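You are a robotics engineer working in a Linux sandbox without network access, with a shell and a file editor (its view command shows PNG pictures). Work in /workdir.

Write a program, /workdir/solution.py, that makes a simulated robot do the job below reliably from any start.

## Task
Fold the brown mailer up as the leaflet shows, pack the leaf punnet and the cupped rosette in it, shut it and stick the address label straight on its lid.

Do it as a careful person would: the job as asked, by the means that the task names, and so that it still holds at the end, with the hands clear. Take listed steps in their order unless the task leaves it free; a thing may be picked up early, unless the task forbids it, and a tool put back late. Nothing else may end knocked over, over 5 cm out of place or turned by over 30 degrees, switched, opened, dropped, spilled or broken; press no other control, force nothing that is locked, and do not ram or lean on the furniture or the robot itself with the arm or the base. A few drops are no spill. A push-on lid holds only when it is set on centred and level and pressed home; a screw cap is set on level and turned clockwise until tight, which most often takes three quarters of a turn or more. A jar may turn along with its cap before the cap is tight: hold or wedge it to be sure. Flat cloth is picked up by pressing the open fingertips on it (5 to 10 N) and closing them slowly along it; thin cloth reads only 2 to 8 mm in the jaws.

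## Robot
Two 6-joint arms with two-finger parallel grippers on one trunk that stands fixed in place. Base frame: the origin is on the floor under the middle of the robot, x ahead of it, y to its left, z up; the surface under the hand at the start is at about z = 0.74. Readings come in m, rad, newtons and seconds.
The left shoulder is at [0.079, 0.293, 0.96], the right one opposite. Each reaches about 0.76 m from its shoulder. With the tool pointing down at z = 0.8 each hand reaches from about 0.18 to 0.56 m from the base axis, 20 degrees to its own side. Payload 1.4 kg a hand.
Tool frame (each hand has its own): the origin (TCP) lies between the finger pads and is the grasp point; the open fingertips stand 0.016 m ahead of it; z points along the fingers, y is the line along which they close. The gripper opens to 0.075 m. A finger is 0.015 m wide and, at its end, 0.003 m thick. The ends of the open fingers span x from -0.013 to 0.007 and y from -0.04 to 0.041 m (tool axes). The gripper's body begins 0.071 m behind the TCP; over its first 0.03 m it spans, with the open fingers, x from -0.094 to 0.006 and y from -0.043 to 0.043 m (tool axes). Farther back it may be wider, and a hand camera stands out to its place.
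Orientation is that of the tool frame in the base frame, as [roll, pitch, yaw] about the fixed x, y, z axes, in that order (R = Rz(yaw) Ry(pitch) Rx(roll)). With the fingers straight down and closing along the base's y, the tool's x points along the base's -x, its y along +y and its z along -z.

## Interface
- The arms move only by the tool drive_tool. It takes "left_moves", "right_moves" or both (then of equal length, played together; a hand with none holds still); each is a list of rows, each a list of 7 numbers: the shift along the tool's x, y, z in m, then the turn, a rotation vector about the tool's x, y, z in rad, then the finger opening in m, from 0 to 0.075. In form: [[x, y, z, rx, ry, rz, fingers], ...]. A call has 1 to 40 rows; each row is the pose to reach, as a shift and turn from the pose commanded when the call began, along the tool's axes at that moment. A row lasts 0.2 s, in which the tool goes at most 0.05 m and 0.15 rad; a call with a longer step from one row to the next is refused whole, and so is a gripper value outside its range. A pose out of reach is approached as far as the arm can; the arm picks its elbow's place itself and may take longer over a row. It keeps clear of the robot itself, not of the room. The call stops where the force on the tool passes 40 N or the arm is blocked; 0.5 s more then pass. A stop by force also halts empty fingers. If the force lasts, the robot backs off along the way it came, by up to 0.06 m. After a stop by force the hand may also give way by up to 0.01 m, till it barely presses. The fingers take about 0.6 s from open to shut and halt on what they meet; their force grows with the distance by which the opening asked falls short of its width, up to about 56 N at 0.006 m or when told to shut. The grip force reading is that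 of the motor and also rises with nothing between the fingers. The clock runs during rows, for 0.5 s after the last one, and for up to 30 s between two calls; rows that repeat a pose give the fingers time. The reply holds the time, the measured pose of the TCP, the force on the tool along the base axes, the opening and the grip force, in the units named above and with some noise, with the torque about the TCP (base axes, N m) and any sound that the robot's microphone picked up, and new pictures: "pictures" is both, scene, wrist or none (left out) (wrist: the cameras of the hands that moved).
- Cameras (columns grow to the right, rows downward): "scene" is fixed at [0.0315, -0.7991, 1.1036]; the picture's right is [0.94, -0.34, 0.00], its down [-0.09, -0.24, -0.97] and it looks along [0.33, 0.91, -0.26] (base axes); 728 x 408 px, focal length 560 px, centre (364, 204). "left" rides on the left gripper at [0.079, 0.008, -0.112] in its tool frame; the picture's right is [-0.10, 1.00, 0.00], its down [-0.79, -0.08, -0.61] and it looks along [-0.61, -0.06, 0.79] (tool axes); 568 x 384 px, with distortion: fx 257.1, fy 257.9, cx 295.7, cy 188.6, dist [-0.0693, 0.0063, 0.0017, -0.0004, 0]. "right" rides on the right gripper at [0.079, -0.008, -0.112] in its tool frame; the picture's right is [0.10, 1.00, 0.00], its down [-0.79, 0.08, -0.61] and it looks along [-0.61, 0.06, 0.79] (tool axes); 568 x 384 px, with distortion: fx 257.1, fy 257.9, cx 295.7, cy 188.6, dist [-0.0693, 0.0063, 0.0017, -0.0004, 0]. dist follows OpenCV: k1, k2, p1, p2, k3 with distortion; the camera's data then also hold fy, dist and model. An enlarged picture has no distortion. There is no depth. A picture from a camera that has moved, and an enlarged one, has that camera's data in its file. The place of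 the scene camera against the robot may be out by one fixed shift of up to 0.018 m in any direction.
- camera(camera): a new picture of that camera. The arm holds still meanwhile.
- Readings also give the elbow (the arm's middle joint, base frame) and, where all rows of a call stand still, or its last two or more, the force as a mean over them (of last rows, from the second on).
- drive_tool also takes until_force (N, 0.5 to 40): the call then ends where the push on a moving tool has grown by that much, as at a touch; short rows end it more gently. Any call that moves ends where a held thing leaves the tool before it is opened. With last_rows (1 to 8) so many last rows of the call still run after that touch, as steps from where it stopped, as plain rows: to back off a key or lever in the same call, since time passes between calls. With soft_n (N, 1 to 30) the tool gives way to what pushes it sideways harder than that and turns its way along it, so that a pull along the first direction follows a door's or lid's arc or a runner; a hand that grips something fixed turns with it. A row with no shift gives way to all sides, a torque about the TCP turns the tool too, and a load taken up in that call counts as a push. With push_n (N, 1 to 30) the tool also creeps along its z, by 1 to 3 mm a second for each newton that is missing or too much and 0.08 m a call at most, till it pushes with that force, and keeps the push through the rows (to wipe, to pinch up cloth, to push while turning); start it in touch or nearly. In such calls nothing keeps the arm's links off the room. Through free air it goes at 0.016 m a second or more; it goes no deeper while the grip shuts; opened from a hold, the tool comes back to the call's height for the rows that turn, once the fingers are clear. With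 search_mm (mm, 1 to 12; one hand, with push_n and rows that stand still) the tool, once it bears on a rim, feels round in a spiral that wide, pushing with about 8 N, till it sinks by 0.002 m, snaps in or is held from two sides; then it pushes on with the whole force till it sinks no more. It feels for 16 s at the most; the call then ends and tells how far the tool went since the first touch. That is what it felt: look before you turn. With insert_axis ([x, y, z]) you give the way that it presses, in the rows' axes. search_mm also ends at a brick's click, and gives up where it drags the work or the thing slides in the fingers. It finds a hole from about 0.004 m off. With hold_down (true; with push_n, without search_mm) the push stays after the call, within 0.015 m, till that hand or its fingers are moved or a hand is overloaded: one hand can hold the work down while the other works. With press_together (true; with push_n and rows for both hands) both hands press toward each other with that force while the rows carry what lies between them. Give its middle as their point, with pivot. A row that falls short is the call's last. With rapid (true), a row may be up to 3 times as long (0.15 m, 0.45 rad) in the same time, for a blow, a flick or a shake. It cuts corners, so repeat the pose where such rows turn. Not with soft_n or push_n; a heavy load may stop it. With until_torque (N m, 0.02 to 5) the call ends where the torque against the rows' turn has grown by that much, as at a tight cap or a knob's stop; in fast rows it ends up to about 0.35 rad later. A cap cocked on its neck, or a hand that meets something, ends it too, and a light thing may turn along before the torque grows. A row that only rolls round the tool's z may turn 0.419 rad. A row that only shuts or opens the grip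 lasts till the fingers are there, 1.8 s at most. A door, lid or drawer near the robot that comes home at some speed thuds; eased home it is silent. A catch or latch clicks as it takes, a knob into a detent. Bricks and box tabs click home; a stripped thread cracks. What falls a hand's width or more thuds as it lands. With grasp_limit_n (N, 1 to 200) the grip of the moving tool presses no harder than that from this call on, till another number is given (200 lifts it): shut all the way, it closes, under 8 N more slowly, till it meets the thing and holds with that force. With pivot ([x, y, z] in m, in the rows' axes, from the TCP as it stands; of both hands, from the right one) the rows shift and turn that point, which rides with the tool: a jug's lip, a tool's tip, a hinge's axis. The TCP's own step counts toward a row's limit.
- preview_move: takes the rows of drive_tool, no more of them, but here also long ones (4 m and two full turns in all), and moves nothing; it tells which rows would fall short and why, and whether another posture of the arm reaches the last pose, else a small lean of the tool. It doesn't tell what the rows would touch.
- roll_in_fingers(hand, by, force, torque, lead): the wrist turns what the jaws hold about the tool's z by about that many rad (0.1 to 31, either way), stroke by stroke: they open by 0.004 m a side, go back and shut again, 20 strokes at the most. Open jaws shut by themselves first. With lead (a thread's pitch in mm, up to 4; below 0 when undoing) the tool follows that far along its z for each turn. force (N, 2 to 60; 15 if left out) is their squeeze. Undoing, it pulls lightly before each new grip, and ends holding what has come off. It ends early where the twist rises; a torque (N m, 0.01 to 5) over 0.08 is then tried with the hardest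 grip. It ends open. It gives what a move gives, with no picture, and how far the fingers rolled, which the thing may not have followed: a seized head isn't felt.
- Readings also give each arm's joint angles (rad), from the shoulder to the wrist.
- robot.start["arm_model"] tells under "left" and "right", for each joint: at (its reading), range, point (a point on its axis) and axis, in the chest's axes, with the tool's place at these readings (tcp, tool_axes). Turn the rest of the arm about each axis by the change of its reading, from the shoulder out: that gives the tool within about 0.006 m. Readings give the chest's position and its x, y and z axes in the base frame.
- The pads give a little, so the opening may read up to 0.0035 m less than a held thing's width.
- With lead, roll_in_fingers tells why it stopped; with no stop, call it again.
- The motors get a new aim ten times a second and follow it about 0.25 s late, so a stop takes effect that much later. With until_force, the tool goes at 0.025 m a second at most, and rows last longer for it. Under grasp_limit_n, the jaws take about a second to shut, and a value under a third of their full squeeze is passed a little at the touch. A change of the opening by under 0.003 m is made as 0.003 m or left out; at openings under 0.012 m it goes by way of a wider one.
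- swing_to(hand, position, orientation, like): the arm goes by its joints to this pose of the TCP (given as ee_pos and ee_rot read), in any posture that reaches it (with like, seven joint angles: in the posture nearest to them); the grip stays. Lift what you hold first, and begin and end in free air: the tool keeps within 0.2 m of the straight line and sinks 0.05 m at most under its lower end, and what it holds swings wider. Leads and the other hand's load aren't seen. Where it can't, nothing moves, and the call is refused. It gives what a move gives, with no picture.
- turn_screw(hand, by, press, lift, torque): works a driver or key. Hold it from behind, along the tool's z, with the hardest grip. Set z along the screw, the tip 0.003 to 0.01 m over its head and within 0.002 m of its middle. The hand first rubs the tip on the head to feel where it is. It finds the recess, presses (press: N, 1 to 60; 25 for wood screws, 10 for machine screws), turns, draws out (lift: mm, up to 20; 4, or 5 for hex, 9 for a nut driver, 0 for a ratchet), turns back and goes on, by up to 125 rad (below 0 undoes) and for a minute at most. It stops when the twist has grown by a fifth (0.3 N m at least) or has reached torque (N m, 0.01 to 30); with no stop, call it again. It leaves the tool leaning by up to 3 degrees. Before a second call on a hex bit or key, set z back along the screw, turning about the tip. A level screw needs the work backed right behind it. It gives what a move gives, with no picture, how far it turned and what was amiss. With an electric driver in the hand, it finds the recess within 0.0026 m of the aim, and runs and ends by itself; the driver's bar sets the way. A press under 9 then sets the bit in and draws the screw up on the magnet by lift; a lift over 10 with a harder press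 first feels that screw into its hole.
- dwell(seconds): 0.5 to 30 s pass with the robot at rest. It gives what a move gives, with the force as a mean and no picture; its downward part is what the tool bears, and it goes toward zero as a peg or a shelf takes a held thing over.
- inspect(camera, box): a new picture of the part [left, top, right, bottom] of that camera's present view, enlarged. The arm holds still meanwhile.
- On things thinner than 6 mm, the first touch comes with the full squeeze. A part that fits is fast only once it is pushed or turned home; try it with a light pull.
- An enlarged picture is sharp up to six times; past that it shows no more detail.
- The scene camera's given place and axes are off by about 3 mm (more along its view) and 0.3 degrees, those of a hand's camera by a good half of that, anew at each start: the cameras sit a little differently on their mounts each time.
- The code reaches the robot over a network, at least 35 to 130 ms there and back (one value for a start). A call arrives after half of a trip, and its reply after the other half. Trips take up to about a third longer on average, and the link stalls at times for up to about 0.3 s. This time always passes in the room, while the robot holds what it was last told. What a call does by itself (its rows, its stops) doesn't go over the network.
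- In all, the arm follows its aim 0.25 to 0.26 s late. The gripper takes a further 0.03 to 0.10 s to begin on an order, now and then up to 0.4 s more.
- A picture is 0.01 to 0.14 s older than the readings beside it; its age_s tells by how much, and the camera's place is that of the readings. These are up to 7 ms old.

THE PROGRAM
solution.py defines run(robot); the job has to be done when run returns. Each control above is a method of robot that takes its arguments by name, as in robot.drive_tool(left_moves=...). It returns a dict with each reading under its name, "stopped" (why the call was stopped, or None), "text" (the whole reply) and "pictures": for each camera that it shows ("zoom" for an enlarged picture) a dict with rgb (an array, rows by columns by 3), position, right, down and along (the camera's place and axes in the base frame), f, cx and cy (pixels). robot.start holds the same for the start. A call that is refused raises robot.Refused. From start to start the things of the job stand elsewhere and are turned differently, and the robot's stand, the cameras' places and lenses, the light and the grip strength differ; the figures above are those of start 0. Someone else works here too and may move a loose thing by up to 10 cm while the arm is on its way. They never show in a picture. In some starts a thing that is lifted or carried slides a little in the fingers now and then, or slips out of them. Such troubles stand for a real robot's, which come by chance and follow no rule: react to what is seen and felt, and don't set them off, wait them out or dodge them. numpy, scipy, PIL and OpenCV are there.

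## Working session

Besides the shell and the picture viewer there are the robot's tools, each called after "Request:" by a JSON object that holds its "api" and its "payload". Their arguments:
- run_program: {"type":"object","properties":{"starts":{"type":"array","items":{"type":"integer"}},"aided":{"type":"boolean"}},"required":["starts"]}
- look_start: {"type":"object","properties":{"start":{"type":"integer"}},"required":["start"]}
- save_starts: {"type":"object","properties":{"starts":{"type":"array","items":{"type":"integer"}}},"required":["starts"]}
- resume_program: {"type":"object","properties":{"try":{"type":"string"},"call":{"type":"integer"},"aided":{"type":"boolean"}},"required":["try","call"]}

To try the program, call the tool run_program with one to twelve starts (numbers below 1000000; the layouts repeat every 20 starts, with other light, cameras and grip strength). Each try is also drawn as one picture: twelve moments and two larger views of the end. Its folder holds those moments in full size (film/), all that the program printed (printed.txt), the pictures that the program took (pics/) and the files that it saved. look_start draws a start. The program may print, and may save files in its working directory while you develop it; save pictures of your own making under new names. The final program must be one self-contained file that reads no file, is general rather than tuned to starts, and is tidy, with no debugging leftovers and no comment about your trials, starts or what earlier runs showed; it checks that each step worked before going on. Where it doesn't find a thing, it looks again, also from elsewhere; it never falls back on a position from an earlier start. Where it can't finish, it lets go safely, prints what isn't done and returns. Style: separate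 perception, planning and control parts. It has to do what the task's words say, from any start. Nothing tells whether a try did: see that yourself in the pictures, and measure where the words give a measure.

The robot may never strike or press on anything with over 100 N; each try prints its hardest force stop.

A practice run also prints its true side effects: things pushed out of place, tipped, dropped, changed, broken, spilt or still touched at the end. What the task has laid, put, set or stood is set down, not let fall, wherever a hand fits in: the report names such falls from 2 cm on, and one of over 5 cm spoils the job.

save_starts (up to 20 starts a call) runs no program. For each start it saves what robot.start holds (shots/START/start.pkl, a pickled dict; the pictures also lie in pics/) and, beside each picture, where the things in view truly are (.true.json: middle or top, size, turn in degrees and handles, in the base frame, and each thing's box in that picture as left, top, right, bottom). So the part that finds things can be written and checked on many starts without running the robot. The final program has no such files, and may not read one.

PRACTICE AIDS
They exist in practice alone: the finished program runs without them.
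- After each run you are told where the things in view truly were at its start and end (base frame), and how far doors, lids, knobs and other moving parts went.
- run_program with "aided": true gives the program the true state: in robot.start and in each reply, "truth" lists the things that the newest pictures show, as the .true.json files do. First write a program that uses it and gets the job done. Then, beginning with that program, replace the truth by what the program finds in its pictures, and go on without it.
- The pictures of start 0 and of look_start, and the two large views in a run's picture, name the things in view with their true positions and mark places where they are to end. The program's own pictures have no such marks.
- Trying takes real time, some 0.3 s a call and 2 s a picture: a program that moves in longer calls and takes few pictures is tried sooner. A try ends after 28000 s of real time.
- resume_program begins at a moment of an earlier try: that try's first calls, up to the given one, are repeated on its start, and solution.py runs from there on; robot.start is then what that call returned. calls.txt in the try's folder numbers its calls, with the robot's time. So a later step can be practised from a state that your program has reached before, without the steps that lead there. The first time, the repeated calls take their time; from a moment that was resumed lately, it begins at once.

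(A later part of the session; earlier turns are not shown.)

```bash
cd /workdir; cat src/d_flat.py src/e_plan.py src/e_stroke.py
```

```text
# ======================================================================
# Perception: the flat blank, and the calibration of the arms against it
# ======================================================================

BLANK_HALF = MM * np.array([
    (0, 265), (48, 265), (54, 263.7), (61.4, 258.6), (66.2, 251), (67.6, 245), (67.6, 208), (72.7, 208),
    (72.7, 201), (126.2, 182), (126.2, 155.8), (117.8, 144), (106.2, 131.6), (98.9, 125.5), (90.8, 120.3),
    (81, 116.6), (72.5, 116.4), (72.3, 112.9), (79.8, 112.9), (80.5, 110.7), (100.3, 109.2), (125.1, 94.6),
    (125.1, 56.9), (121.3, 53.3), (125, 50.6), (147.6, 50.6), (147.6, 46.5), (214.6, 43.7), (214.6, 10),
    (217, 5), (217, 0), (217, -5), (214.6, -10), (214.6, -43.7), (147.6, -46.5), (147.6, -50.6), (125, -50.6),
    (121.3, -53.3), (125.1, -56.9), (125.1, -94.6), (100.3, -109.3), (80.5, -110.2), (79.8, -112.5),
    (11.5, -112.5), (8, -104), (0, -101)])


def outline_samples(step=0.003):
    """Points along the upper edges of the flat blank, and their outward normals."""
    points, normals = [], []
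    for a, b in zip(BLANK_HALF[:-1], BLANK_HALF[1:]):
        length = np.linalg.norm(b - a)
        along = (b - a) / length
        for s in np.linspace(0.002, length - 0.002, max(2, int(length / step))) if length > 0.007 else ():
            for side in (1, -1):
                points.append(np.r_[(a + s * along) * [side, 1], CARD / 2])
                normals.append([-side * along[1], along[0], 0])
    return np.array(points), np.array(normals)


OUTLINE, OUTLINE_NORMALS = outline_samples()


def search_blank(picture, count=4):
    """Likely poses of the flat blank, best first, by matching its outline all over the table."""
    cell, corner, size = 0.004, (-0.1, -0.6), (240, 300)
    view, valid = picture.level_view(picture.brightness(1.0), TABLE_TOP + CARD, corner, size, cell)
    valid = cv2.erode(valid.astype(np.uint8), np.ones((3, 3), np.uint8))
    slope = np.stack([cv2.Sobel(view, cv2.CV_32F, 0, 1), cv2.Sobel(view, cv2.CV_32F, 1, 0)], -1) / 4
    slope *= (valid / np.maximum(np.linalg.norm(slope, axis=2), 0.15))[..., None]
    slope = cv2.GaussianBlur(slope, (0, 0), 1.3)
    reach, found = 72, []
    for yaw in np.arange(0, 360, 3) * DEG:
        R = rot_z(yaw)
        cells = np.round(OUTLINE @ R.T / cell).astype(int) + reach
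        template = np.zeros((2 * reach + 1, 2 * reach + 1, 2), np.float32)
        np.add.at(template, (cells[:, 0], cells[:, 1]), -(OUTLINE_NORMALS @ R.T)[:, :2])
        score = cv2.matchTemplate(slope, template, cv2.TM_CCORR)
        i, j = np.unravel_index(score.argmax(), score.shape)
        found.append((score[i, j], yaw, [corner[0] + (i + reach) * cell, corner[1] + (j + reach) * cell]))
    best = []
    for _, yaw, xy in sorted(found, key=lambda f: -f[0]):
        if all(abs(wrap(yaw - other)) > 5 * DEG for other, _ in best):
            best.append((yaw, xy))
    return [level_pose(*xy, TABLE_TOP + CARD / 2, yaw) for yaw, xy in best[:count]]


class OutlineFit:
    """The pose of the flat blank in a camera's frame, fitted to the edges of its picture."""

    def __init__(self, picture, start, reaches):
        image = picture.brightness(0.7)
        self.pose = start
        for reach in reaches:
            points = apply(self.pose, OUTLINE)
            at = picture.pixels(points)
            along = picture.pixels(apply(self.pose, OUTLINE + np.cross(OUTLINE_NORMALS, Z) * MM)) - at
            across = np.c_[-along[:, 1], along[:, 0]] / (np.linalg.norm(along, axis=1, keepdims=True) + 1e-9)
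            outward = picture.pixels(apply(self.pose, OUTLINE + OUTLINE_NORMALS * MM)) - at
            across *= np.sign((outward * across).sum(1, keepdims=True))
            offset, fall = steepest_fall(image, at, across, reach)
            visible = picture.sees(points)
            usable = visible & (fall > 0.04)
            slopes = np.stack([((picture.pixels(apply(twist(1e-4 * e), points)) - at) * across).sum(1) / 1e-4
                               for e in np.eye(6)], 1)
            step = np.zeros(6)
            for _ in range(5):
                weight = usable / (1 + ((offset - slopes @ step) / (0.2 * reach + 0.1)) ** 2)
                self.information = slopes.T @ (slopes * weight[:, None]) + np.diag([1e4] * 3 + [1e2] * 3)
                step = np.linalg.solve(self.information, slopes.T @ (weight * offset))
            self.pose = twist(step) @ self.pose
        self.matched = int((usable & (np.abs(offset - slopes @ step) < 1)).sum())
        self.share = self.matched / max(int(visible.sum()), 1)
        self.good = self.matched > 70 and self.share > 0.62


def steepest_fall(image, at, across, reach):
    """Offset and size of the steepest fall in brightness along short lines through the given pixels."""
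    steps = np.arange(-reach - 1, reach + 1.01, 0.5)
    profile = sample(image, at[:, None] + steps[None, :, None] * across[:, None])
    fall = profile[:, :-4] - profile[:, 4:]
    k, rows = np.clip(fall.argmax(1), 1, fall.shape[1] - 2), np.arange(len(at))
    a, b, c = fall[rows, k - 1], fall[rows, k], fall[rows, k + 1]
    return steps[k + 2] + 0.5 * np.clip(0.5 * (a - c) / np.minimum(a - 2 * b + c, -1e-6), -1, 1), b


def fit_blank(picture, guess, doubt):
    """Fit the blank near a guessed pose, when the camera's aim may be out by the angle `doubt`."""
    start = inv(picture.pose) @ guess
    if doubt > 0:
        image, best = picture.brightness(2.5), -np.inf
        points = apply(start, OUTLINE[::3])
        beside = apply(start, (OUTLINE + OUTLINE_NORMALS * MM)[::3])
        span = np.arange(-doubt, doubt + 1e-6, 0.8 * DEG)
        for roll in span[::2]:
            turns = [from_rotvec([a, b, roll]) for a in span for b in span]
            turned = points @ np.transpose(turns, (0, 2, 1))
            at = picture.pixels(turned)
            out = picture.pixels(beside @ np.transpose(turns, (0, 2, 1))) - at
            out *= 4 / (np.linalg.norm(out, axis=-1, keepdims=True) + 1e-9)
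            fall = np.clip(sample(image, at - out) - sample(image, at + out), -0.1, 0.2)
            score = (fall * picture.sees(turned)).sum(1)
            if score.max() > best:
                best, turn = score.max(), turns[score.argmax()]
        start = pose(turn, np.zeros(3)) @ start
    return OutlineFit(picture, start, (12, 10, 8, 6, 5, 4, 3, 3, 2, 2))


class Calibration:
    """How a hand truly lies, given its motors' readings."""

    PRIOR = np.r_[np.zeros(6), np.array([0.15, 0.11, 0.05, 0.09, 0.1, 0.06]) * DEG, 0.07 * DEG, 0.04 * DEG,
                  0.7 * DEG, np.zeros(11)]
    SPREAD = np.r_[np.full(6, 3 * DEG), np.full(6, 0.06 * DEG), 0.05 * DEG, 0.05 * DEG, 0.3 * DEG,
                   np.full(3, 1.5 * MM), np.full(3, 0.15 * DEG), np.full(3, 3 * MM), np.full(2, 0.5 * DEG)]

    def __init__(self, hand, values=None):
        self.hand = hand
        self.values = self.PRIOR.copy() if values is None else values
        self.mount_error = twist(self.values[15:21])
        self.base_error = shift(SHOULDER[hand]) @ twist(np.r_[self.values[21:], 0]) @ shift(-SHOULDER[hand])

    @property
    def sag(self):
        return np.r_[self.values[12], self.values[12:15], self.values[14], self.values[14]]

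    def error(self, q, sense, weight=None):
        """True minus read joint angles: offsets, play against the last motion, and sag."""
        weight = gravity_torque(self.hand, q) if weight is None else weight
        return self.values[:6] - self.values[6:12] * sense + self.sag * weight

    def tool(self, q, sense, weight=None):
        return self.base_error @ forward(self.hand, q + self.error(q, sense, weight))

    def joints(self, T):
        """The true joint angles for a true pose of the TCP."""
        return inverse(self.hand, inv(self.base_error) @ T)


class Sighting:
    """The flat blank as a camera saw it; `stay` counts the places where the blank has lain."""

    def __init__(self, picture, fit, stay):
        self.picture, self.blank, self.stay = picture, fit.pose, stay
        floor = np.diag([0.3 * MM] * 3 + [0.06 * DEG] * 3) ** 2
        self.whiten = inv(np.linalg.cholesky(inv(fit.information) + floor))


def calibrate(sightings, blanks):
    """Fit both arms' calibrations and the blank's pose at each stay; also tell the misfit of each sighting."""
    size = len(Calibration.PRIOR)
    table = {hand: [np.array(column) for column in zip(*(
        (k, s.picture.joints, s.picture.sense, s.picture.load, s.picture.mount, inv(s.blank), s.whiten, s.stay)
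        for k, s in enumerate(sightings) if s.picture.hand == hand))] for hand in HANDS}
    blanks = np.array(blanks)

    def unpack(x):
        arms = {hand: Calibration(hand, Calibration.PRIOR + Calibration.SPREAD * x[k * size:(k + 1) * size])
                for k, hand in enumerate(HANDS)}
        dx, dy, turn = x[2 * size:].reshape(3, -1)
        return arms, level_pose(blanks[:, 0, 3] + 0.1 * dx, blanks[:, 1, 3] + 0.1 * dy,
                                TABLE_TOP + CARD / 2, yaw_of(blanks) + 0.3 * turn)

    def errors(x):
        arms, moved = unpack(x)
        found = np.zeros((len(sightings), 6))
        for hand in filter(table.get, HANDS):
            k, joints, sense, load, mount, seen, whiten, stay = table[hand]
            cameras = arms[hand].tool(joints, sense, load) @ arms[hand].mount_error @ mount
            found[k] = (whiten @ untwist(inv(cameras) @ moved[stay] @ seen)[..., None])[..., 0]
        return found

    def residuals(x):
        found = errors(x)
        return np.r_[x, (found / (1 + (found ** 2).sum(1, keepdims=True) / 40) ** 0.25).ravel()]

    x = least_squares(residuals, np.zeros(2 * size + 3 * len(blanks)), max_nfev=25).x
    return *unpack(x), np.linalg.norm(errors(x), axis=1)


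def place_camera(sighting, blank):
    """The correction to the pose of the fixed camera, in its own frame, that makes it see the blank where it is."""
    spread = np.array([12 * MM] * 3 + [0.3 * DEG] * 3)

    def residuals(x):
        seen = inv(sighting.picture.pose @ twist(x * spread)) @ blank
        return np.r_[x, sighting.whiten @ untwist(seen @ inv(sighting.blank))]

    return twist(least_squares(residuals, np.zeros(6)).x * spread)


# ======================================================================
# Planning: free ways for the arms
# ======================================================================

class Room:
    """What one arm has to keep clear of."""

    def __init__(self, hand, boxes, other_arm, opening):
        self.hand, self.other_arm, self.opening = hand, other_arm, opening
        self.blocks = Blocks(boxes)

    def gaps(self, q):
        balls = arm_balls(self.hand, q, self.opening)
        return np.append(self.blocks.gaps(balls), gap_between(balls, self.other_arm) - 0.01)

    def way(self, start, goal, room=0.015):
        """Joint angles from start to goal with free straight stretches between them."""
        near = [(q, np.minimum(self.gaps(q) - 0.002, room)) for q in (start, goal)]

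        def free(q):
            need = np.minimum(*(least + 0.06 * np.abs(q - end).max() for end, least in near))
            return (self.gaps(q) >= np.minimum(need, room)).all()

        def joined(a, b):
            count = int(np.abs(b - a).max() / 0.035) + 1
            return all(free(a + (b - a) * k / count) for k in sorted(range(1, count + 1), key=lambda k: -(k & -k)))

        if joined(start, goal):
            return [goal]
        random = np.random.default_rng(0)
        trees = [[(start, None)], [(goal, None)]]
        for attempt in range(4000):
            grown, other = trees[attempt % 2], trees[1 - attempt % 2]
            aim = start + (goal - start) * random.uniform() + random.normal(size=6) * (0.25 + attempt / 3000)
            aim = np.clip(aim, JOINT_LOW + 0.1, JOINT_HIGH - 0.1)
            parent = min(grown, key=lambda node: np.linalg.norm(node[0] - aim))
            q = parent[0] + (aim - parent[0]) * min(1, 0.4 / np.linalg.norm(aim - parent[0]))
            if joined(parent[0], q):
                grown.append((q, parent))
                meeting = min(other, key=lambda node: np.linalg.norm(node[0] - q))
                if joined(q, meeting[0]):
                    halves = [lineage(grown[-1]), lineage(meeting)][::1 - 2 * (attempt % 2)]
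                    return straightened(halves[0][::-1] + halves[1], joined)
        raise Trouble(f"the {self.hand} arm finds no free way")


def lineage(node):
    return [] if node is None else [node[0]] + lineage(node[1])


def straightened(way, joined):
    """The way without its start and without the corners that can be cut."""
    kept, at = [], 0
    while at < len(way) - 1:
        at = next(k for k in range(len(way) - 1, at, -1) if k == at + 1 or joined(way[at], way[k]))
        kept.append(way[at])
    return kept


# ======================================================================
# Planning: strokes of a hand on the mailer
# ======================================================================

def orientation_grid(leans=90, rolls=24, widest=66 * DEG):
    """Evenly spread orientations of a tool that points more or less down."""
    k = np.arange(leans)
    by, toward = np.arccos(1 - (1 - np.cos(widest)) * k / (leans - 1)), k * np.pi * (3 - np.sqrt(5))
    leaned = rot_z(toward) @ rot_y(by) @ rot_z(-toward)
    return (leaned[:, None] @ rot_z(np.arange(rolls) * 2 * np.pi / rolls) @ DOWN).reshape(-1, 3, 3)


ANY_WAY = orientation_grid()
TABLE = (shift([0.5, 0.0, TABLE_TOP - 0.1]), cuboid(2.0, 2.0, 0.2))


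def shortage(have, want, scale):
    return (np.maximum(want - have, 0) / scale) ** 2


class Key:
    """A moment of a stroke: a point of the tool lies at a point of a panel and pushes.

    Lengths are in mm and forces in N, along the axes of the flat blank; `ways` are the tool's allowed orientations
    in the level frame of the mailer.
    """

    def __init__(self, mailer, panel, point, push=(0, 0, 0), opening=0, ways=ANY_WAY, tool=(0, 0, 0), rows=1,
                 stop=False, rigid=False, wait=0, settle=False, insist=False):
        self.mailer, self.panel, self.rows, self.rigid = mailer, panel, rows, rigid
        self.stop, self.wait, self.settle, self.insist = stop or settle or insist or wait > 0, wait, settle, insist
        self.point, self.push = np.array(point) * MM, np.array(push, float)
        self.opening, self.tool = opening * MM, TIP + np.array(tool) * MM
        self.ways = rot_z(yaw_of(mailer.pose)) @ np.reshape(ways, (-1, 3, 3))

    def place(self):
        return apply(self.mailer.poses()[self.panel], self.point)

    def force(self):
        return self.mailer.poses()[self.panel][:3, :3] @ self.push

    def span(self):
        """The opening with which the hand is rated: what is held between the jaws is not in their way."""
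        return max(self.opening, 0.022 * self.rigid)

    def poses(self):
        return tip_pose(self.ways, self.place(), self.tool)

    def slabs(self):
        """The panels as obstacles. Those being touched are thickened on their far side, so nothing goes through."""
        slabs = self.mailer.boxes()
        if self.opening == 0 and abs(self.point[2]) > CARD / 3:
            for name in family(self.panel):
                if name == self.panel or abs(self.mailer.angles[name]) < 20 * DEG and self.panel != "base":
                    slabs[name] = slabs[name][0] @ shift(-np.sign(self.point[2]) * BACKING / 2 * Z), PANELS[name].thick_slab
        return slabs

    def toward(self, other, t):
        """The moment a fraction t of the way to the other key."""
        between = copy.copy(other)
        between.mailer = self.mailer.toward(other.mailer, t)
        point = self.point if self.panel == other.panel else apply(inv(self.mailer.poses()[other.panel]), self.place())
        push = self.force() @ self.mailer.poses()[other.panel][:3, :3]
        between.point, between.push = point + t * (other.point - point), push + t * (other.push - push)
        between.opening = self.opening + t * (other.opening - self.opening)
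        between.tool = self.tool + t * (other.tool - self.tool)
        between.stop = other.stop and t == 1
        return between


class Judge:
    """Rates poses of one hand: 0 is comfortable and clear of everything, a few is tight, 100 or more will not do."""

    def __init__(self, arm, things, other_arm):
        self.arm, self.other_arm = arm, other_arm
        self.things = Blocks({"plinth": PLINTH} | things)

    def parts(self, poses, opening, slabs):
        """The costs of each pose by cause; `slabs` are the panels, which only the fingertips may come near."""
        q = inverse(self.arm.hand, poses)
        margin = joint_margin(q - self.arm.calibration.values[:6])
        costs = {"joints": shortage(margin, 0.3, 0.12) + 100 * (margin < 0.06),
                 "stretch": shortage(q[:, 2] - FOREARM_BEND, 1.1, 0.25)}
        live = np.flatnonzero(margin >= 0.06)
        if len(live) == 0:
            return costs
        balls = arm_balls(self.arm.hand, q[live], opening)
        tips = apply(poses[live], TIP + np.outer([-0.5, 0.5], Y) * opening)
        from_tips = np.linalg.norm(balls[:, :, None, :3] - tips[:, None], axis=3).min(2)
        padded = balls + np.clip(0.16 * from_tips - 5 * MM, -5 * MM, 8 * MM)[..., None] * [0, 0, 0, 1]
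        panels = Blocks({"table": TABLE} | slabs)
        found = dict(zip(panels.names, shortage(panels.gaps(padded[:, :-5]), 0, 3 * MM)))
        gaps = self.things.gaps(balls[:, :-5])
        found |= zip(self.things.names, shortage(gaps, 15 * MM, 6 * MM) + 100 * (gaps < 2 * MM))
        gap = gap_between(balls, self.other_arm)
        found["other arm"] = shortage(gap, 35 * MM, 10 * MM) + 100 * (gap < 10 * MM)
        for name, cost in found.items():
            costs[name] = np.zeros(len(poses))
            costs[name][live] = cost
        return costs

    def cost(self, poses, opening, slabs):
        return sum(self.parts(poses, opening, slabs).values()) + 0.5 * (1 + poses[:, 2, 2])


class Stroke:
    """The rows of a stroke through its keys, with the tool turned the best way at each."""

    def __init__(self, judge, keys, first_cost=None, step=0.008):
        self.hand = judge.arm.hand
        chosen, self.cost = self._best_ways(judge, keys, first_cost)
        self.rows = [(chosen[0], keys[0])]
        for A, B, a, b in zip(chosen, chosen[1:], keys, keys[1:]):
            way = 2 * np.linalg.norm(a.toward(b, 0.5).place() - a.place())
            turn = np.abs(inverse(self.hand, A) - inverse(self.hand, B)).max()
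            count = max(b.rows, int(max(way / step, turn / 0.09) + 0.5))
            for t in np.arange(1, count + 1) / count:
                key = a.toward(b, t)
                self.rows.append((tip_pose(blend(A, B, t)[:3, :3], key.place(), key.tool), key))
        self.cost += 100 * (judge.arm.margin(np.array([T for T, _ in self.rows])).min() < 0.01)

    def _best_ways(self, judge, keys, first_cost, kept=250):
        layers, total, before, best = [], None, None, None
        for key in keys:
            poses = key.poses()
            cost = first_cost if total is None and first_cost is not None else judge.cost(poses, key.span(), key.slabs())
            best = best if key.rigid else np.argsort(cost)[:kept]
            q, cost, parents = inverse(self.hand, poses[best]), cost[best], None
            if total is not None:
                moves = total + 2 * ((q[:, None] - before) ** 2).sum(2) + 1e4 * key.rigid * (1 - np.eye(len(q), len(before)))
                parents, cost = moves.argmin(1), cost + moves.min(1)
            layers.append((poses[best], parents))
            total, before = cost, q
        at, chosen = total.argmin(), []
        for poses, parents in layers[::-1]:
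            chosen.insert(0, poses[at])
            at = None if parents is None else parents[at]
        return chosen, total.min()

    def samples(self, count=10):
        return [self.rows[int(k)] for k in np.linspace(0, len(self.rows) - 1, count)]

    def swept(self):
        """The balls of the arm all along the stroke."""
        return np.vstack([arm_balls(self.hand, inverse(self.hand, T), key.opening) for T, key in self.samples()])

    def parts(self):
        """The rows from one stop to the next."""
        ends = [k + 1 for k, (_, key) in enumerate(self.rows[:-1]) if k and key.stop]
        return [self.rows[a:b] for a, b in zip([0] + ends, ends + [None])]


# ======================================================================
# Planning: where the mailer should lie for the next strokes, and how to drag it there
# ======================================================================

SITES = level_pose(*grid(np.arange(0.26, 0.45, 0.015), np.arange(-0.12, 0.121, 0.02), TABLE_TOP + CARD / 2,
                         np.arange(-115, -64, 5) * DEG))
UPRIGHT = orientation_grid(14, 12, 36 * DEG)


def crowding(mailer, moves, things):
    """The cost of the mailer's nearness to the things, after each of the moves."""
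    points = np.pad(borders(mailer)[0, ::7], ((0, 0), (0, 1)))
    return shortage(things.gaps(moved_balls(moves, points)), 14 * MM, 5 * MM).sum(0)


def choose_site(mailer, strokes, usual, judges, bother):
    """The best site for strokes planned at the usual one, and its cost; any move costs `bother` more."""
    here = mailer.site()
    sites, things = np.concatenate([[here], SITES]), judges["left"].things
    cost = 6 * np.linalg.norm(sites[:, :2, 3] - here[:2, 3], axis=1) + np.abs(wrap(yaw_of(sites) - yaw_of(here)))
    cost[1:] += bother
    for count, kept in ((2, 300), (5, 60)):
        more = np.zeros(len(sites))
        for stroke in strokes:
            for T, key in stroke.samples(count):
                more += judges[stroke.hand].cost(sites @ inv(usual) @ T, key.opening, {}) * 3 / count
                more += crowding(key.mailer, sites @ inv(usual), things) / count
        best = np.r_[0, 1 + np.argsort((cost + more)[1:])[:kept]]
        sites, cost, more = sites[best], cost[best], more[best]
    ways = np.array([blend(here, site, t, np.zeros(3)) for site in sites for t in np.linspace(0, 1, 7)])
    on_the_way = crowding(mailer, ways @ inv(here), things).reshape(len(sites), -1)
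    cost += more + 3 * np.maximum(on_the_way.max(1) - np.maximum(on_the_way[:, 0], 4), 0)
    return sites[cost.argmin()], cost.min()


def drag_holds(mailer, goal, judges):
    """For each hand, a pose in the mailer's frame at which its fingertip can press and take the blank to the goal."""
    stages = [mailer.toward(mailer.placed(goal), t) for t in (0, 0.5, 1)]
    spots = [(45, 0), (115, 0), (180, 0)] + [(45, 80), (45, 160)] * bool(mailer.angles["back"] < 4 * DEG)
    options = {}
    for hand in HANDS:
        holds = np.concatenate([tip_pose(UPRIGHT, np.array([SIDE[hand] * u, v, 1.5]) * MM) for u, v in spots])
        cost = sum(judges[hand].cost(stage.pose @ holds, 0, stage.boxes())
                   + shortage(apply(stage.pose @ holds, TIP)[:, 0], 0.28, 0.01) for stage in stages)
        best = np.argsort(cost.reshape(len(spots), -1))[:, :3] + len(UPRIGHT) * np.arange(len(spots))[:, None]
        options[hand] = [(holds[k], cost[k], [arm_balls(hand, inverse(hand, stage.pose @ holds[k]), 0) for stage in stages])
                         for k in best.ravel()]

    def pair_cost(pair):
        (A, cost_a, balls_a), (B, cost_b, balls_b) = pair
        gap = min(map(gap_between, balls_a, balls_b))
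        return cost_a + cost_b + shortage(gap, 0.04, 0.004) + shortage(np.linalg.norm(A[:3, 3] - B[:3, 3]), 0.22, 0.05)

    pair = min(itertools.product(*options.values()), key=pair_cost)
    if pair_cost(pair) > 100:
        raise Trouble("the hands cannot both reach the blank to drag it")
    return {hand: option[0] for hand, option in zip(HANDS, pair)}
```

```bash
cd /workdir; cat src/f_ctl.py src/k_hands.py src/l_eye.py
```

```text
# ======================================================================
# Control
# ======================================================================

OPEN = 0.075
STIFFNESS = np.array([80.0, 80.0, 80.0, 10.0, 10.0, 10.0])
FRICTION = np.array([0.38, 0.18, 0.39, 0.78, 0.78, 0.75]) * DEG
FRICTION_PER_TORQUE = np.array([0.0, 0.14, 0.12, 0.0, 0.0, 0.0]) * DEG
HABIT_SPREAD = np.r_[np.full(6, 0.25), np.full(6, 0.03), 0.07]


class Arm:
    """What is known of one arm, and the commands that make up for its friction."""

    def __init__(self, hand, reply):
        self.hand = hand
        self.calibration = Calibration(hand)
        self.commanded = read_pose(reply, hand)
        self.joints = inverse(hand, self.commanded)
        self.aim = self.joints.copy()
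        self.sense = np.zeros(6)
        self.bias = np.zeros(6)
        self.push = np.zeros(3)
        self.habits, self.habit_slopes, self.lessons = np.zeros(13), np.zeros((6, 13)), []
        self.opening = self.width = reply[hand + "_grip_width"]
        self.goal = self.tool()

    def tool(self):
        """The true pose of the TCP."""
        return self.calibration.tool(self.joints, self.sense, self.load(self.joints, self.push))

    def load(self, q, push):
        """The torque that bends each joint."""
        return gravity_torque(self.hand, q) - push @ jacobian(self.hand, q)[:3]

    def tip(self):
        return apply(self.tool(), TIP)

    def balls(self):
        return arm_balls(self.hand, inverse(self.hand, self.tool()), self.width)

    def recalibrate(self, calibration):
        self.calibration = calibration
        self.goal = calibration.tool(self.aim, 0)

    def lag(self):
        """How far the fingertips have stayed from where they were sent."""
        return self.tip() - apply(self.goal, TIP)

    def margin(self, T):
        """How far the joints' readings would be from their limits at a pose."""
        q = self.calibration.joints(T)
        return joint_margin(q - self.calibration.error(q, 0))

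    def command_for(self, T, push):
        """The pose to command next so that the TCP truly goes to T and the fingertips push with that force."""
        q0 = self.calibration.joints(T)
        if joint_margin(q0) < -0.15:
            raise Trouble(f"the {self.hand} arm cannot reach that pose")
        aim = q0 - self.calibration.error(q0, 0)
        self.sense = np.clip(self.sense + (aim - self.aim) / 0.0015, -1, 1)
        self.aim, self.goal, self.push = aim, T, np.asarray(push, float)
        friction = FRICTION + FRICTION_PER_TORQUE * np.abs(self.load(q0, self.push))
        droop = gravity_torque(self.hand, q0) / STIFFNESS
        self.habit_slopes = np.c_[np.diag(self.sense * friction), np.diag(-droop), -droop] * HABIT_SPREAD
        q = aim + self.sense * (friction + self.calibration.values[6:12]) + self.habit_slopes @ self.habits + self.bias
        q += self.push @ jacobian(self.hand, q0)[:3] * (1 / STIFFNESS + self.calibration.sag)
        return forward(self.hand, np.clip(q, JOINT_LOW + 0.004, JOINT_HIGH - 0.004))

    def shortfall(self):
        """By how much each joint's reading falls short of its aim."""
        return self.aim + self.sense * self.calibration.values[6:12] - self.joints

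    def learn(self):
        """At rest in free air: refit how much more friction and droop this arm has than is usual."""
        needed = self.shortfall() + self.habit_slopes @ self.habits + self.bias
        if np.abs(self.shortfall()).max() < 2.5 * DEG:
            self.lessons.append(np.c_[self.habit_slopes, needed] / (0.25 * DEG))
            rows = np.vstack(self.lessons)
            self.habits = np.linalg.solve(rows[:, :-1].T @ rows[:, :-1] + np.eye(13), rows[:, :-1].T @ rows[:, -1])

    def trim(self, gain=1.0, limit=np.inf):
        """Lean the commands on by what the joints fell short."""
        short = self.shortfall()
        short[np.abs(short) < 0.0012] = 0
        back = (short * self.sense < 0) | (np.abs(self.sense) < 1)
        self.sense = np.where(back & (short != 0), np.sign(short), self.sense)
        self.bias = np.clip(self.bias + gain * np.where(back, 0, short), -limit, limit)

    def start_afresh(self):
        """Take the measured pose as the commanded one, as the robot does after a stop."""
        self.commanded, self.aim = forward(self.hand, self.joints), self.joints.copy()
        self.sense, self.bias, self.push = np.zeros(6), np.zeros(6), np.zeros(3)
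        self.goal = self.tool()

    def update(self, reply):
        self.joints = inverse(self.hand, read_pose(reply, self.hand))
        self.width = reply[self.hand + "_grip_width"]
        self.force = np.array(reply[self.hand + "_contact_force"])


class Rig:
    """Moves the hands along true poses and takes pictures with true camera poses."""

    def __init__(self, robot):
        self.robot = robot
        self.arms = {h: Arm(h, robot.start) for h in HANDS}
        self.reply = robot.start
        self.lenses = {name: Picture(data) for name, data in robot.start["pictures"].items()}
        self.mounts = {hand: inv(read_pose(robot.start, hand)) @ self.lenses[hand].pose for hand in HANDS}
        self.clicks = 0

    def __getitem__(self, hand):
        return self.arms[hand]

    def play(self, tracks, openings=None, pushes=None, carrying=False, **options):
        """Run one true pose a row for each hand in `tracks`; shorter tracks wait at their end."""
        count = max(len(track) for track in tracks.values())
        commands = {}
        for hand, track in tracks.items():
            arm = self.arms[hand]
            widths = (openings or {}).get(hand, arm.opening)
            widths = list(np.atleast_1d(widths))
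            forces = list(np.atleast_2d((pushes or {}).get(hand, arm.push)))
            rows = zip(*((list(items) + [items[-1]] * count)[:count] for items in (track, forces, widths)))
            commands[hand] = [(arm.command_for(T, F), float(np.clip(w, 0, OPEN))) for T, F, w in rows]
        return self._drive(commands, carrying, options)

    def _drive(self, commands, carrying, options):
        while any(commands.values()):
            commands, moves = self._within_row_limits(commands), {}
            for hand, rows in commands.items():
                arm = self.arms[hand]
                back = inv(arm.commanded)
                moves[hand + "_moves"] = [[*map(float, untwist(back @ T)), w] for T, w in rows[:40]]
                arm.commanded, arm.opening = rows[:40][-1]
            self._take(self.robot.drive_tool(**moves, **options))
            text, done = self.reply["text"], 40
            let_go = re.search(r"stopped in row (\d+).*left the tool", text)
            if let_go and not carrying:
                count = len(next(iter(commands.values())))
                done = min(int(let_go[1]), count - 1)
                for hand, arm in self.arms.items():
                    commands.setdefault(hand, [(arm.commanded, arm.opening)] * count)
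                    arm.commanded = read_pose(self.reply, hand)
            elif self.reply["stopped"] or "short" in text:
                for hand in HANDS:
                    if self.reply["stopped"] or hand + " hand out of reach" in text:
                        self.arms[hand].start_afresh()
                return False
            commands = {hand: rows[done:] for hand, rows in commands.items()}
        return True

    def _within_row_limits(self, commands):
        last = {h: self.arms[h].commanded for h in commands}
        split = {h: [] for h in commands}
        for rows in zip(*commands.values()):
            steps = [untwist(inv(last[h]) @ T) for h, (T, _) in zip(commands, rows)]
            parts = int(max(max(np.linalg.norm(s[:3]) / 0.047, np.linalg.norm(s[3:]) / 0.14) for s in steps)) + 1
            for h, (T, width) in zip(commands, rows):
                split[h] += [(blend(last[h], T, k / parts, np.zeros(3)), width) for k in range(1, parts + 1)]
                last[h] = T
        return split

    def _take(self, reply):
        self.reply = reply
        self.clicks += "heard: click" in reply["text"]
        for arm in self.arms.values():
            arm.update(reply)

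    def line(self, hand, poses, speed):
        """Rows that take the fingertips straight through the given poses, at `speed` in m/s."""
        rows, last = [], self.arms[hand].goal
        for T in poses:
            way = np.linalg.norm(apply(T, TIP) - apply(last, TIP))
            turn = np.linalg.norm(to_rotvec(last[:3, :3].T @ T[:3, :3]))
            count = int(max(way / (0.2 * speed), turn / min(0.11, 1.2 * speed))) + 1
            rows += [blend(last, T, k / count) for k in range(1, count + 1)]
            last = T
        return rows

    def swing(self, hand, poses):
        """Rows that go through the given poses evenly in the joints."""
        rows, last = [], inverse(hand, self.arms[hand].goal)
        for T in poses:
            q = inverse(hand, T)
            count = int(np.abs(q - last).max() / 0.08) + 1
            rows += [forward(hand, last + (q - last) * k / count) for k in range(1, count + 1)]
            last = q
        return rows

    def eased(self, hand, rows):
        """The same rows with a gentle end."""
        before = rows[-2] if len(rows) > 1 else self.arms[hand].goal
        return rows[:-1] + [blend(before, rows[-1], t) for t in (0.6, 0.9, 1.0, 1.0)]

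    def settle(self, hand, tolerance=0.0008, tries=4, limit=0.03):
        """Trim the commands till the fingertips are where they were sent."""
        arm = self.arms[hand]
        for _ in range(tries):
            if np.linalg.norm(arm.lag()) < tolerance:
                return True
            arm.trim(limit=limit)
            self.play({hand: [arm.goal] * 2})
        return np.linalg.norm(arm.lag()) < tolerance

    def grip(self, hand, opening, rows=4, **options):
        return self.play({hand: [self.arms[hand].goal] * rows}, {hand: opening}, **options)

    def dwell(self, seconds):
        self._take(self.robot.dwell(seconds=seconds))

    def look(self, camera, box=None):
        """A new picture, enlarged if a box is given, with the true pose of its camera."""
        if box is None:
            picture = Picture(self.robot.camera(camera=camera)["pictures"][camera])
        else:
            picture = Picture(self.robot.inspect(camera=camera, box=[int(b) for b in box])["pictures"]["zoom"])
        picture.hand = camera if camera in HANDS else None
        if picture.hand:
            arm = self.arms[camera]
            picture.joints, picture.sense, picture.load = arm.joints, arm.sense, arm.load(arm.joints, arm.push)
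            picture.mount = inv(forward(camera, arm.joints)) @ picture.pose
        picture.pose = self.camera(camera).pose
        picture.hide(self.body())
        return picture

    def body(self):
        """The balls that hide things from the cameras."""
        return np.vstack([ARM_FEET, *(np.vstack([arm.balls(), moved_balls(arm.tool(), RAIL_BALLS)])
                                      for arm in self.arms.values())])

    def camera(self, name):
        """A camera's lens, at the pose that it now has."""
        camera = copy.copy(self.lenses[name])
        if name in HANDS:
            camera.pose = self.arms[name].tool() @ self.arms[name].calibration.mount_error @ self.mounts[name]
        return camera


# ======================================================================
# Control: moves and strokes in the scene
# ======================================================================

NO_ARM = np.array([[0, 0, 0, 0.001]])


class Hands:
    """Plans moves that keep clear of the scene, and carries them out."""

    def __init__(self, rig, scene):
        self.rig, self.scene = rig, scene

    def judge(self, hand, other_arm=None, without=()):
        other_arm = self.rig[OTHER[hand]].balls() if other_arm is None else other_arm
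        return Judge(self.rig[hand], self.scene.things(without), other_arm)

    def room(self, hand, opening):
        blocks = {"table": TABLE, "plinth": PLINTH} | self.scene.things() | self.scene.mailer.boxes()
        return Room(hand, blocks, self.rig[OTHER[hand]].balls(), opening)

    def go(self, hand, T, opening=None, settle=True, room=0.015):
        """Go to a pose through free air. The jaws shut before they leave, or open once they have room."""
        arm = self.rig[hand]
        opening = arm.opening if opening is None else opening
        if opening < arm.opening - 0.003:
            self.rig.grip(hand, opening, rows=3)
        space = self.room(hand, max(opening, arm.width))
        way = space.way(inverse(hand, arm.goal), inverse(hand, T), room)
        rows = self.rig.eased(hand, self.rig.swing(hand, [forward(hand, q) for q in way]))
        gaps = [min(space.gaps(inverse(hand, row)).min(), 0.008) for row in rows]
        if not self.rig.play({hand: rows}, {hand: [arm.opening] * np.argmax(gaps) + [opening]}, {hand: np.zeros(3)}):
            raise Trouble(f"the {hand} arm was stopped on its way")
        arm.learn()
        if settle:
            self.rig.settle(hand, 0.0015, 2)
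            arm.learn()
            arm.bias = np.zeros(6)

    def park(self, hand, opening=None):
        s = SIDE[hand]
        self.go(hand, tip_pose(rot_z(s * 0.5) @ DOWN, [0.31, -s * 0.37, 1.02]), opening, settle=False)

    def plan(self, hand, keys, other_arm=None, without=(), onward=False):
        """A stroke through the keys; `onward`, it starts as the hand now stands."""
        arm, first_cost = self.rig[hand], None
        if onward:
            mailer = self.scene.mailer
            here = Key(mailer, "base", apply(inv(mailer.pose) @ arm.goal, keys[0].tool) / MM, arm.push @ mailer.pose[:3, :3],
                       arm.opening / MM)
            here.tool, here.ways = keys[0].tool, arm.goal[None, :3, :3]
            keys, first_cost = [here, *keys], np.zeros(1)
        return Stroke(self.judge(hand, other_arm, without), keys, first_cost)

    def follow(self, stroke, approach=True, braced=False, parts=slice(None)):
        """Carry out a stroke; `braced`, the other hand pushes back as hard as this one does sideways."""
        hand, other = stroke.hand, OTHER[stroke.hand]
        if stroke.cost > 100:
            raise Trouble(f"the {hand} hand has no room for its next stroke")
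        if approach:
            self.go(hand, stroke.rows[0][0], stroke.rows[0][1].opening)
        for rows in stroke.parts()[parts]:
            poses, keys = zip(*rows)
            pushes, last = np.array([key.force() for key in keys]), keys[-1]
            self.play({hand: poses} | ({other: [self.rig[other].goal]} if braced else {}),
                      {hand: [key.opening for key in keys]}, {hand: pushes, other: pushes * [-1, -1, 0]})
            self.scene.mailer = last.mailer
            if last.settle:
                self.rig.settle(hand)
            if last.insist:
                self.insist(hand)
            if last.wait:
                self.rig.dwell(last.wait)

    def do(self, hand, keys, onward=False, **options):
        self.follow(self.plan(hand, keys, onward=onward), not onward, **options)

    def play(self, *rows, **options):
        if not self.rig.play(*rows, **options):
            raise Trouble("a move was stopped: " + str(self.rig.reply["stopped"]))

    def insist(self, hand):
        """Push harder, against the other hand, till the stroke has got where it was meant to."""
        arm, other = self.rig[hand], self.rig[OTHER[hand]]
        way = unit(arm.push * [1, 1, 0])
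        for _ in range(6):
            short = (other.lag() - arm.lag()) @ way
            if short < 0.006:
                return
            push = arm.push + way * min(1.5, 0.4 + 50 * short)
            self.play({h: [self.rig[h].goal] * 4 for h in HANDS}, None, {hand: push, other.hand: push * [-1, -1, 0]})

    def move(self, hand, *poses, speed=0.04, push=None, **options):
        """Take the fingertips straight through the poses."""
        rows = self.rig.eased(hand, self.rig.line(hand, poses, speed))
        self.play({hand: rows}, None, None if push is None else {hand: push}, **options)

    def press(self, hand, force):
        """Change gradually to a downward push of that force."""
        arm = self.rig[hand]
        self.play({hand: [arm.goal] * 5}, None, {hand: arm.push + np.outer([0.25, 0.5, 0.75, 1], -force * Z - arm.push)})

    def lift(self, hand, height):
        """Ease off and rise."""
        arm = self.rig[hand]
        rows = [arm.goal] * 3 + self.rig.line(hand, [shift(height * Z) @ arm.goal], 0.06)
        self.play({hand: rows}, None, {hand: np.outer([0.6, 0.3, 0], arm.push)})

    def let_go(self, hand, opening, back):
        """Ease off, open the jaws and draw them back along the fingers."""
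        self.press(hand, 0)
        self.rig.grip(hand, opening, grasp_limit_n=200)
        self.move(hand, self.rig[hand].goal @ shift(-back * Z), speed=0.06)

    def drag(self, goal, force=13):
        """Press the blank with a fingertip of each hand and slide it to the goal."""
        start = self.scene.mailer.site()
        holds = drag_holds(self.scene.mailer, goal, {hand: self.judge(hand, NO_ARM) for hand in HANDS})
        above = {hand: shift(0.03 * Z) @ start @ holds[hand] for hand in HANDS}
        if gap_between(arm_balls("left", inverse("left", above["left"]), 0), self.rig["right"].balls()) < 0.05:
            self.park("right")
        for hand in HANDS:
            self.go(hand, above[hand], 0.0)
        self.play({h: self.rig.eased(h, self.rig.line(h, [shift(1.5 * MM * Z) @ start @ holds[h]], 0.04)) for h in HANDS})
        self.play({h: [start @ holds[h]] * 3 for h in HANDS}, None, {h: np.outer([0.4, 0.8, 1], -force * Z) for h in HANDS})
        ways = {h: apply(goal @ holds[h], TIP) - apply(start @ holds[h], TIP) for h in HANDS}
        count = int(max(map(np.linalg.norm, ways.values())) / 0.008) + 3
        stages = [blend(start, goal, min(k / count, 1), np.zeros(3)) for k in range(1, count + 3)]
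        self.play({h: [stage @ holds[h] for stage in stages] for h in HANDS}, None,
                  {h: force * (0.42 * ways[h] / (np.linalg.norm(ways[h]) + 0.002) - Z) for h in HANDS})
        self.scene.mailer = self.scene.mailer.placed(goal)
        ends = {h: shift(self.rig[h].lag() * [1, 1, 0]) @ self.rig[h].goal for h in HANDS}
        self.play({h: [shift(z * MM * Z) @ ends[h] for z in (0, 0, 0, 4, 12, 30, 50, 60)] for h in HANDS}, None,
                  {h: np.outer([1, 0.5, 0], -force * Z) for h in HANDS})


# ======================================================================
# Perception: where to look, and keeping the scene up to date
# ======================================================================

VIEW_WAYS = orientation_grid(40, 16, 52 * DEG)


class Eye:
    def __init__(self, hands):
        self.hands, self.rig, self.scene = hands, hands.rig, hands.scene
        self.sightings, self.blanks = [], []

    def viewpoints(self, hand, target, distances, above_centre=0.36):
        """Poses of a hand whose camera looks at the target past the fingers, and what each costs."""
        sight = unit([0, -above_centre, 1])
        poses = np.concatenate([tip_pose(VIEW_WAYS, target, apply(self.rig.mounts[hand], sight * d)) for d in distances])
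        return poses, self.hands.judge(hand).cost(poses, self.rig[hand].width, self.scene.mailer.boxes())

    def look_down_at(self, hand, target, distance, bearing=None):
        """A picture of the target from above, or from the side toward which `bearing` points."""
        poses, cost = self.viewpoints(hand, target, [distance, 1.2 * distance])
        away = apply(poses, self.rig.mounts[hand][:3, 3]) - target
        away /= np.linalg.norm(away, axis=1, keepdims=True)
        travel = np.abs(inverse(hand, poses) - self.rig[hand].joints).max(1)
        cost += 30 * (1 - away @ unit(Z if bearing is None else bearing)) + 0.5 * travel
        if cost.min() > 50:
            raise Trouble(f"the {hand} hand finds no place to look from")
        self.hands.go(hand, poses[cost.argmin()], settle=False)
        return self.rig.look(hand)

    def sight_blank(self, picture):
        """Find the flat blank in a hand's picture, and refit the calibration and the blank's place to it."""
        fit = fit_blank(picture, self.scene.mailer.pose, 3.2 * DEG)
        if not fit.good:
            fit = max((fit_blank(picture, guess, 0) for guess in search_blank(picture)), key=lambda f: f.matched)
        if not fit.good:
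            return False
        seen = picture.pose @ fit.pose
        for blanks in [self.blanks] * bool(self.blanks) + [self.blanks + [seen]]:
            sightings = self.sightings + [Sighting(picture, fit, len(blanks) - 1)]
            calibrations, blanks, misfits = calibrate(sightings, blanks)
            print(picture.hand, fit.matched, round(fit.share, 2), len(blanks), misfits.round(0))
            if misfits.max() < 12:
                break
        self.sightings, self.blanks = sightings, list(blanks)
        self.scene.mailer = Mailer(blanks[-1])
        for hand in HANDS:
            self.rig[hand].recalibrate(calibrations[hand])
        return True

    def calibrate_arm(self, hand, count=9):
        """Look at the blank from postures that differ as much as they can."""
        targets = [[0.33, -SIDE[hand] * y, TABLE_TOP] for y in (0.02, -0.08, 0.12)]
        if not any(self.sight_blank(self.look_down_at(hand, target, 0.33)) for target in targets):
            raise Trouble("the flat mailer was not found")
        tried = [self.rig[hand].joints]
        while sum(s.picture.hand == hand for s in self.sightings) < count:
            if len(tried) > 2 * count:
                raise Trouble(f"the {hand} arm could not be calibrated")
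            poses, cost = self.viewpoints(hand, apply(self.scene.mailer.pose, [0, 0.03, 0]), [0.25, 0.3], 0.25)
            joints = inverse(hand, poses)
            novelty = np.linalg.norm((joints[:, None] - tried) * [2, 2, 2, 1.5, 1.5, 0.7], axis=2).min(1)
            self.hands.go(hand, poses[np.argmax(np.minimum(novelty, 0.6 * len(tried)) - 0.3 * cost)], settle=False)
            tried.append(self.rig[hand].joints)
            self.sight_blank(self.rig.look(hand))

    def zoom(self, name, points):
        """A picture of a camera, enlarged to show the points."""
        camera = self.rig.camera(name)
        size = np.array([camera.width, camera.height])
        at = np.clip(camera.project(points), 0, size)
        half = size * np.clip(((at.max(0) - at.min(0) + 16) / size).max(), 0.17, 1) / 2
        middle = np.clip((at.max(0) + at.min(0)) / 2, half, size - half)
        return self.rig.look(name, [*(middle - half), *(middle + half)])

    def place_scene_camera(self):
        blank = self.scene.mailer.pose
        for _ in range(2):
            picture = self.zoom("scene", apply(blank, OUTLINE))
            fit = fit_blank(picture, blank, 1.6 * DEG)
            print('scene', fit.matched, round(fit.share, 2))
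            if fit.good:
                self.rig.lenses["scene"].pose = picture.pose @ place_camera(Sighting(picture, fit, 0), blank)
```

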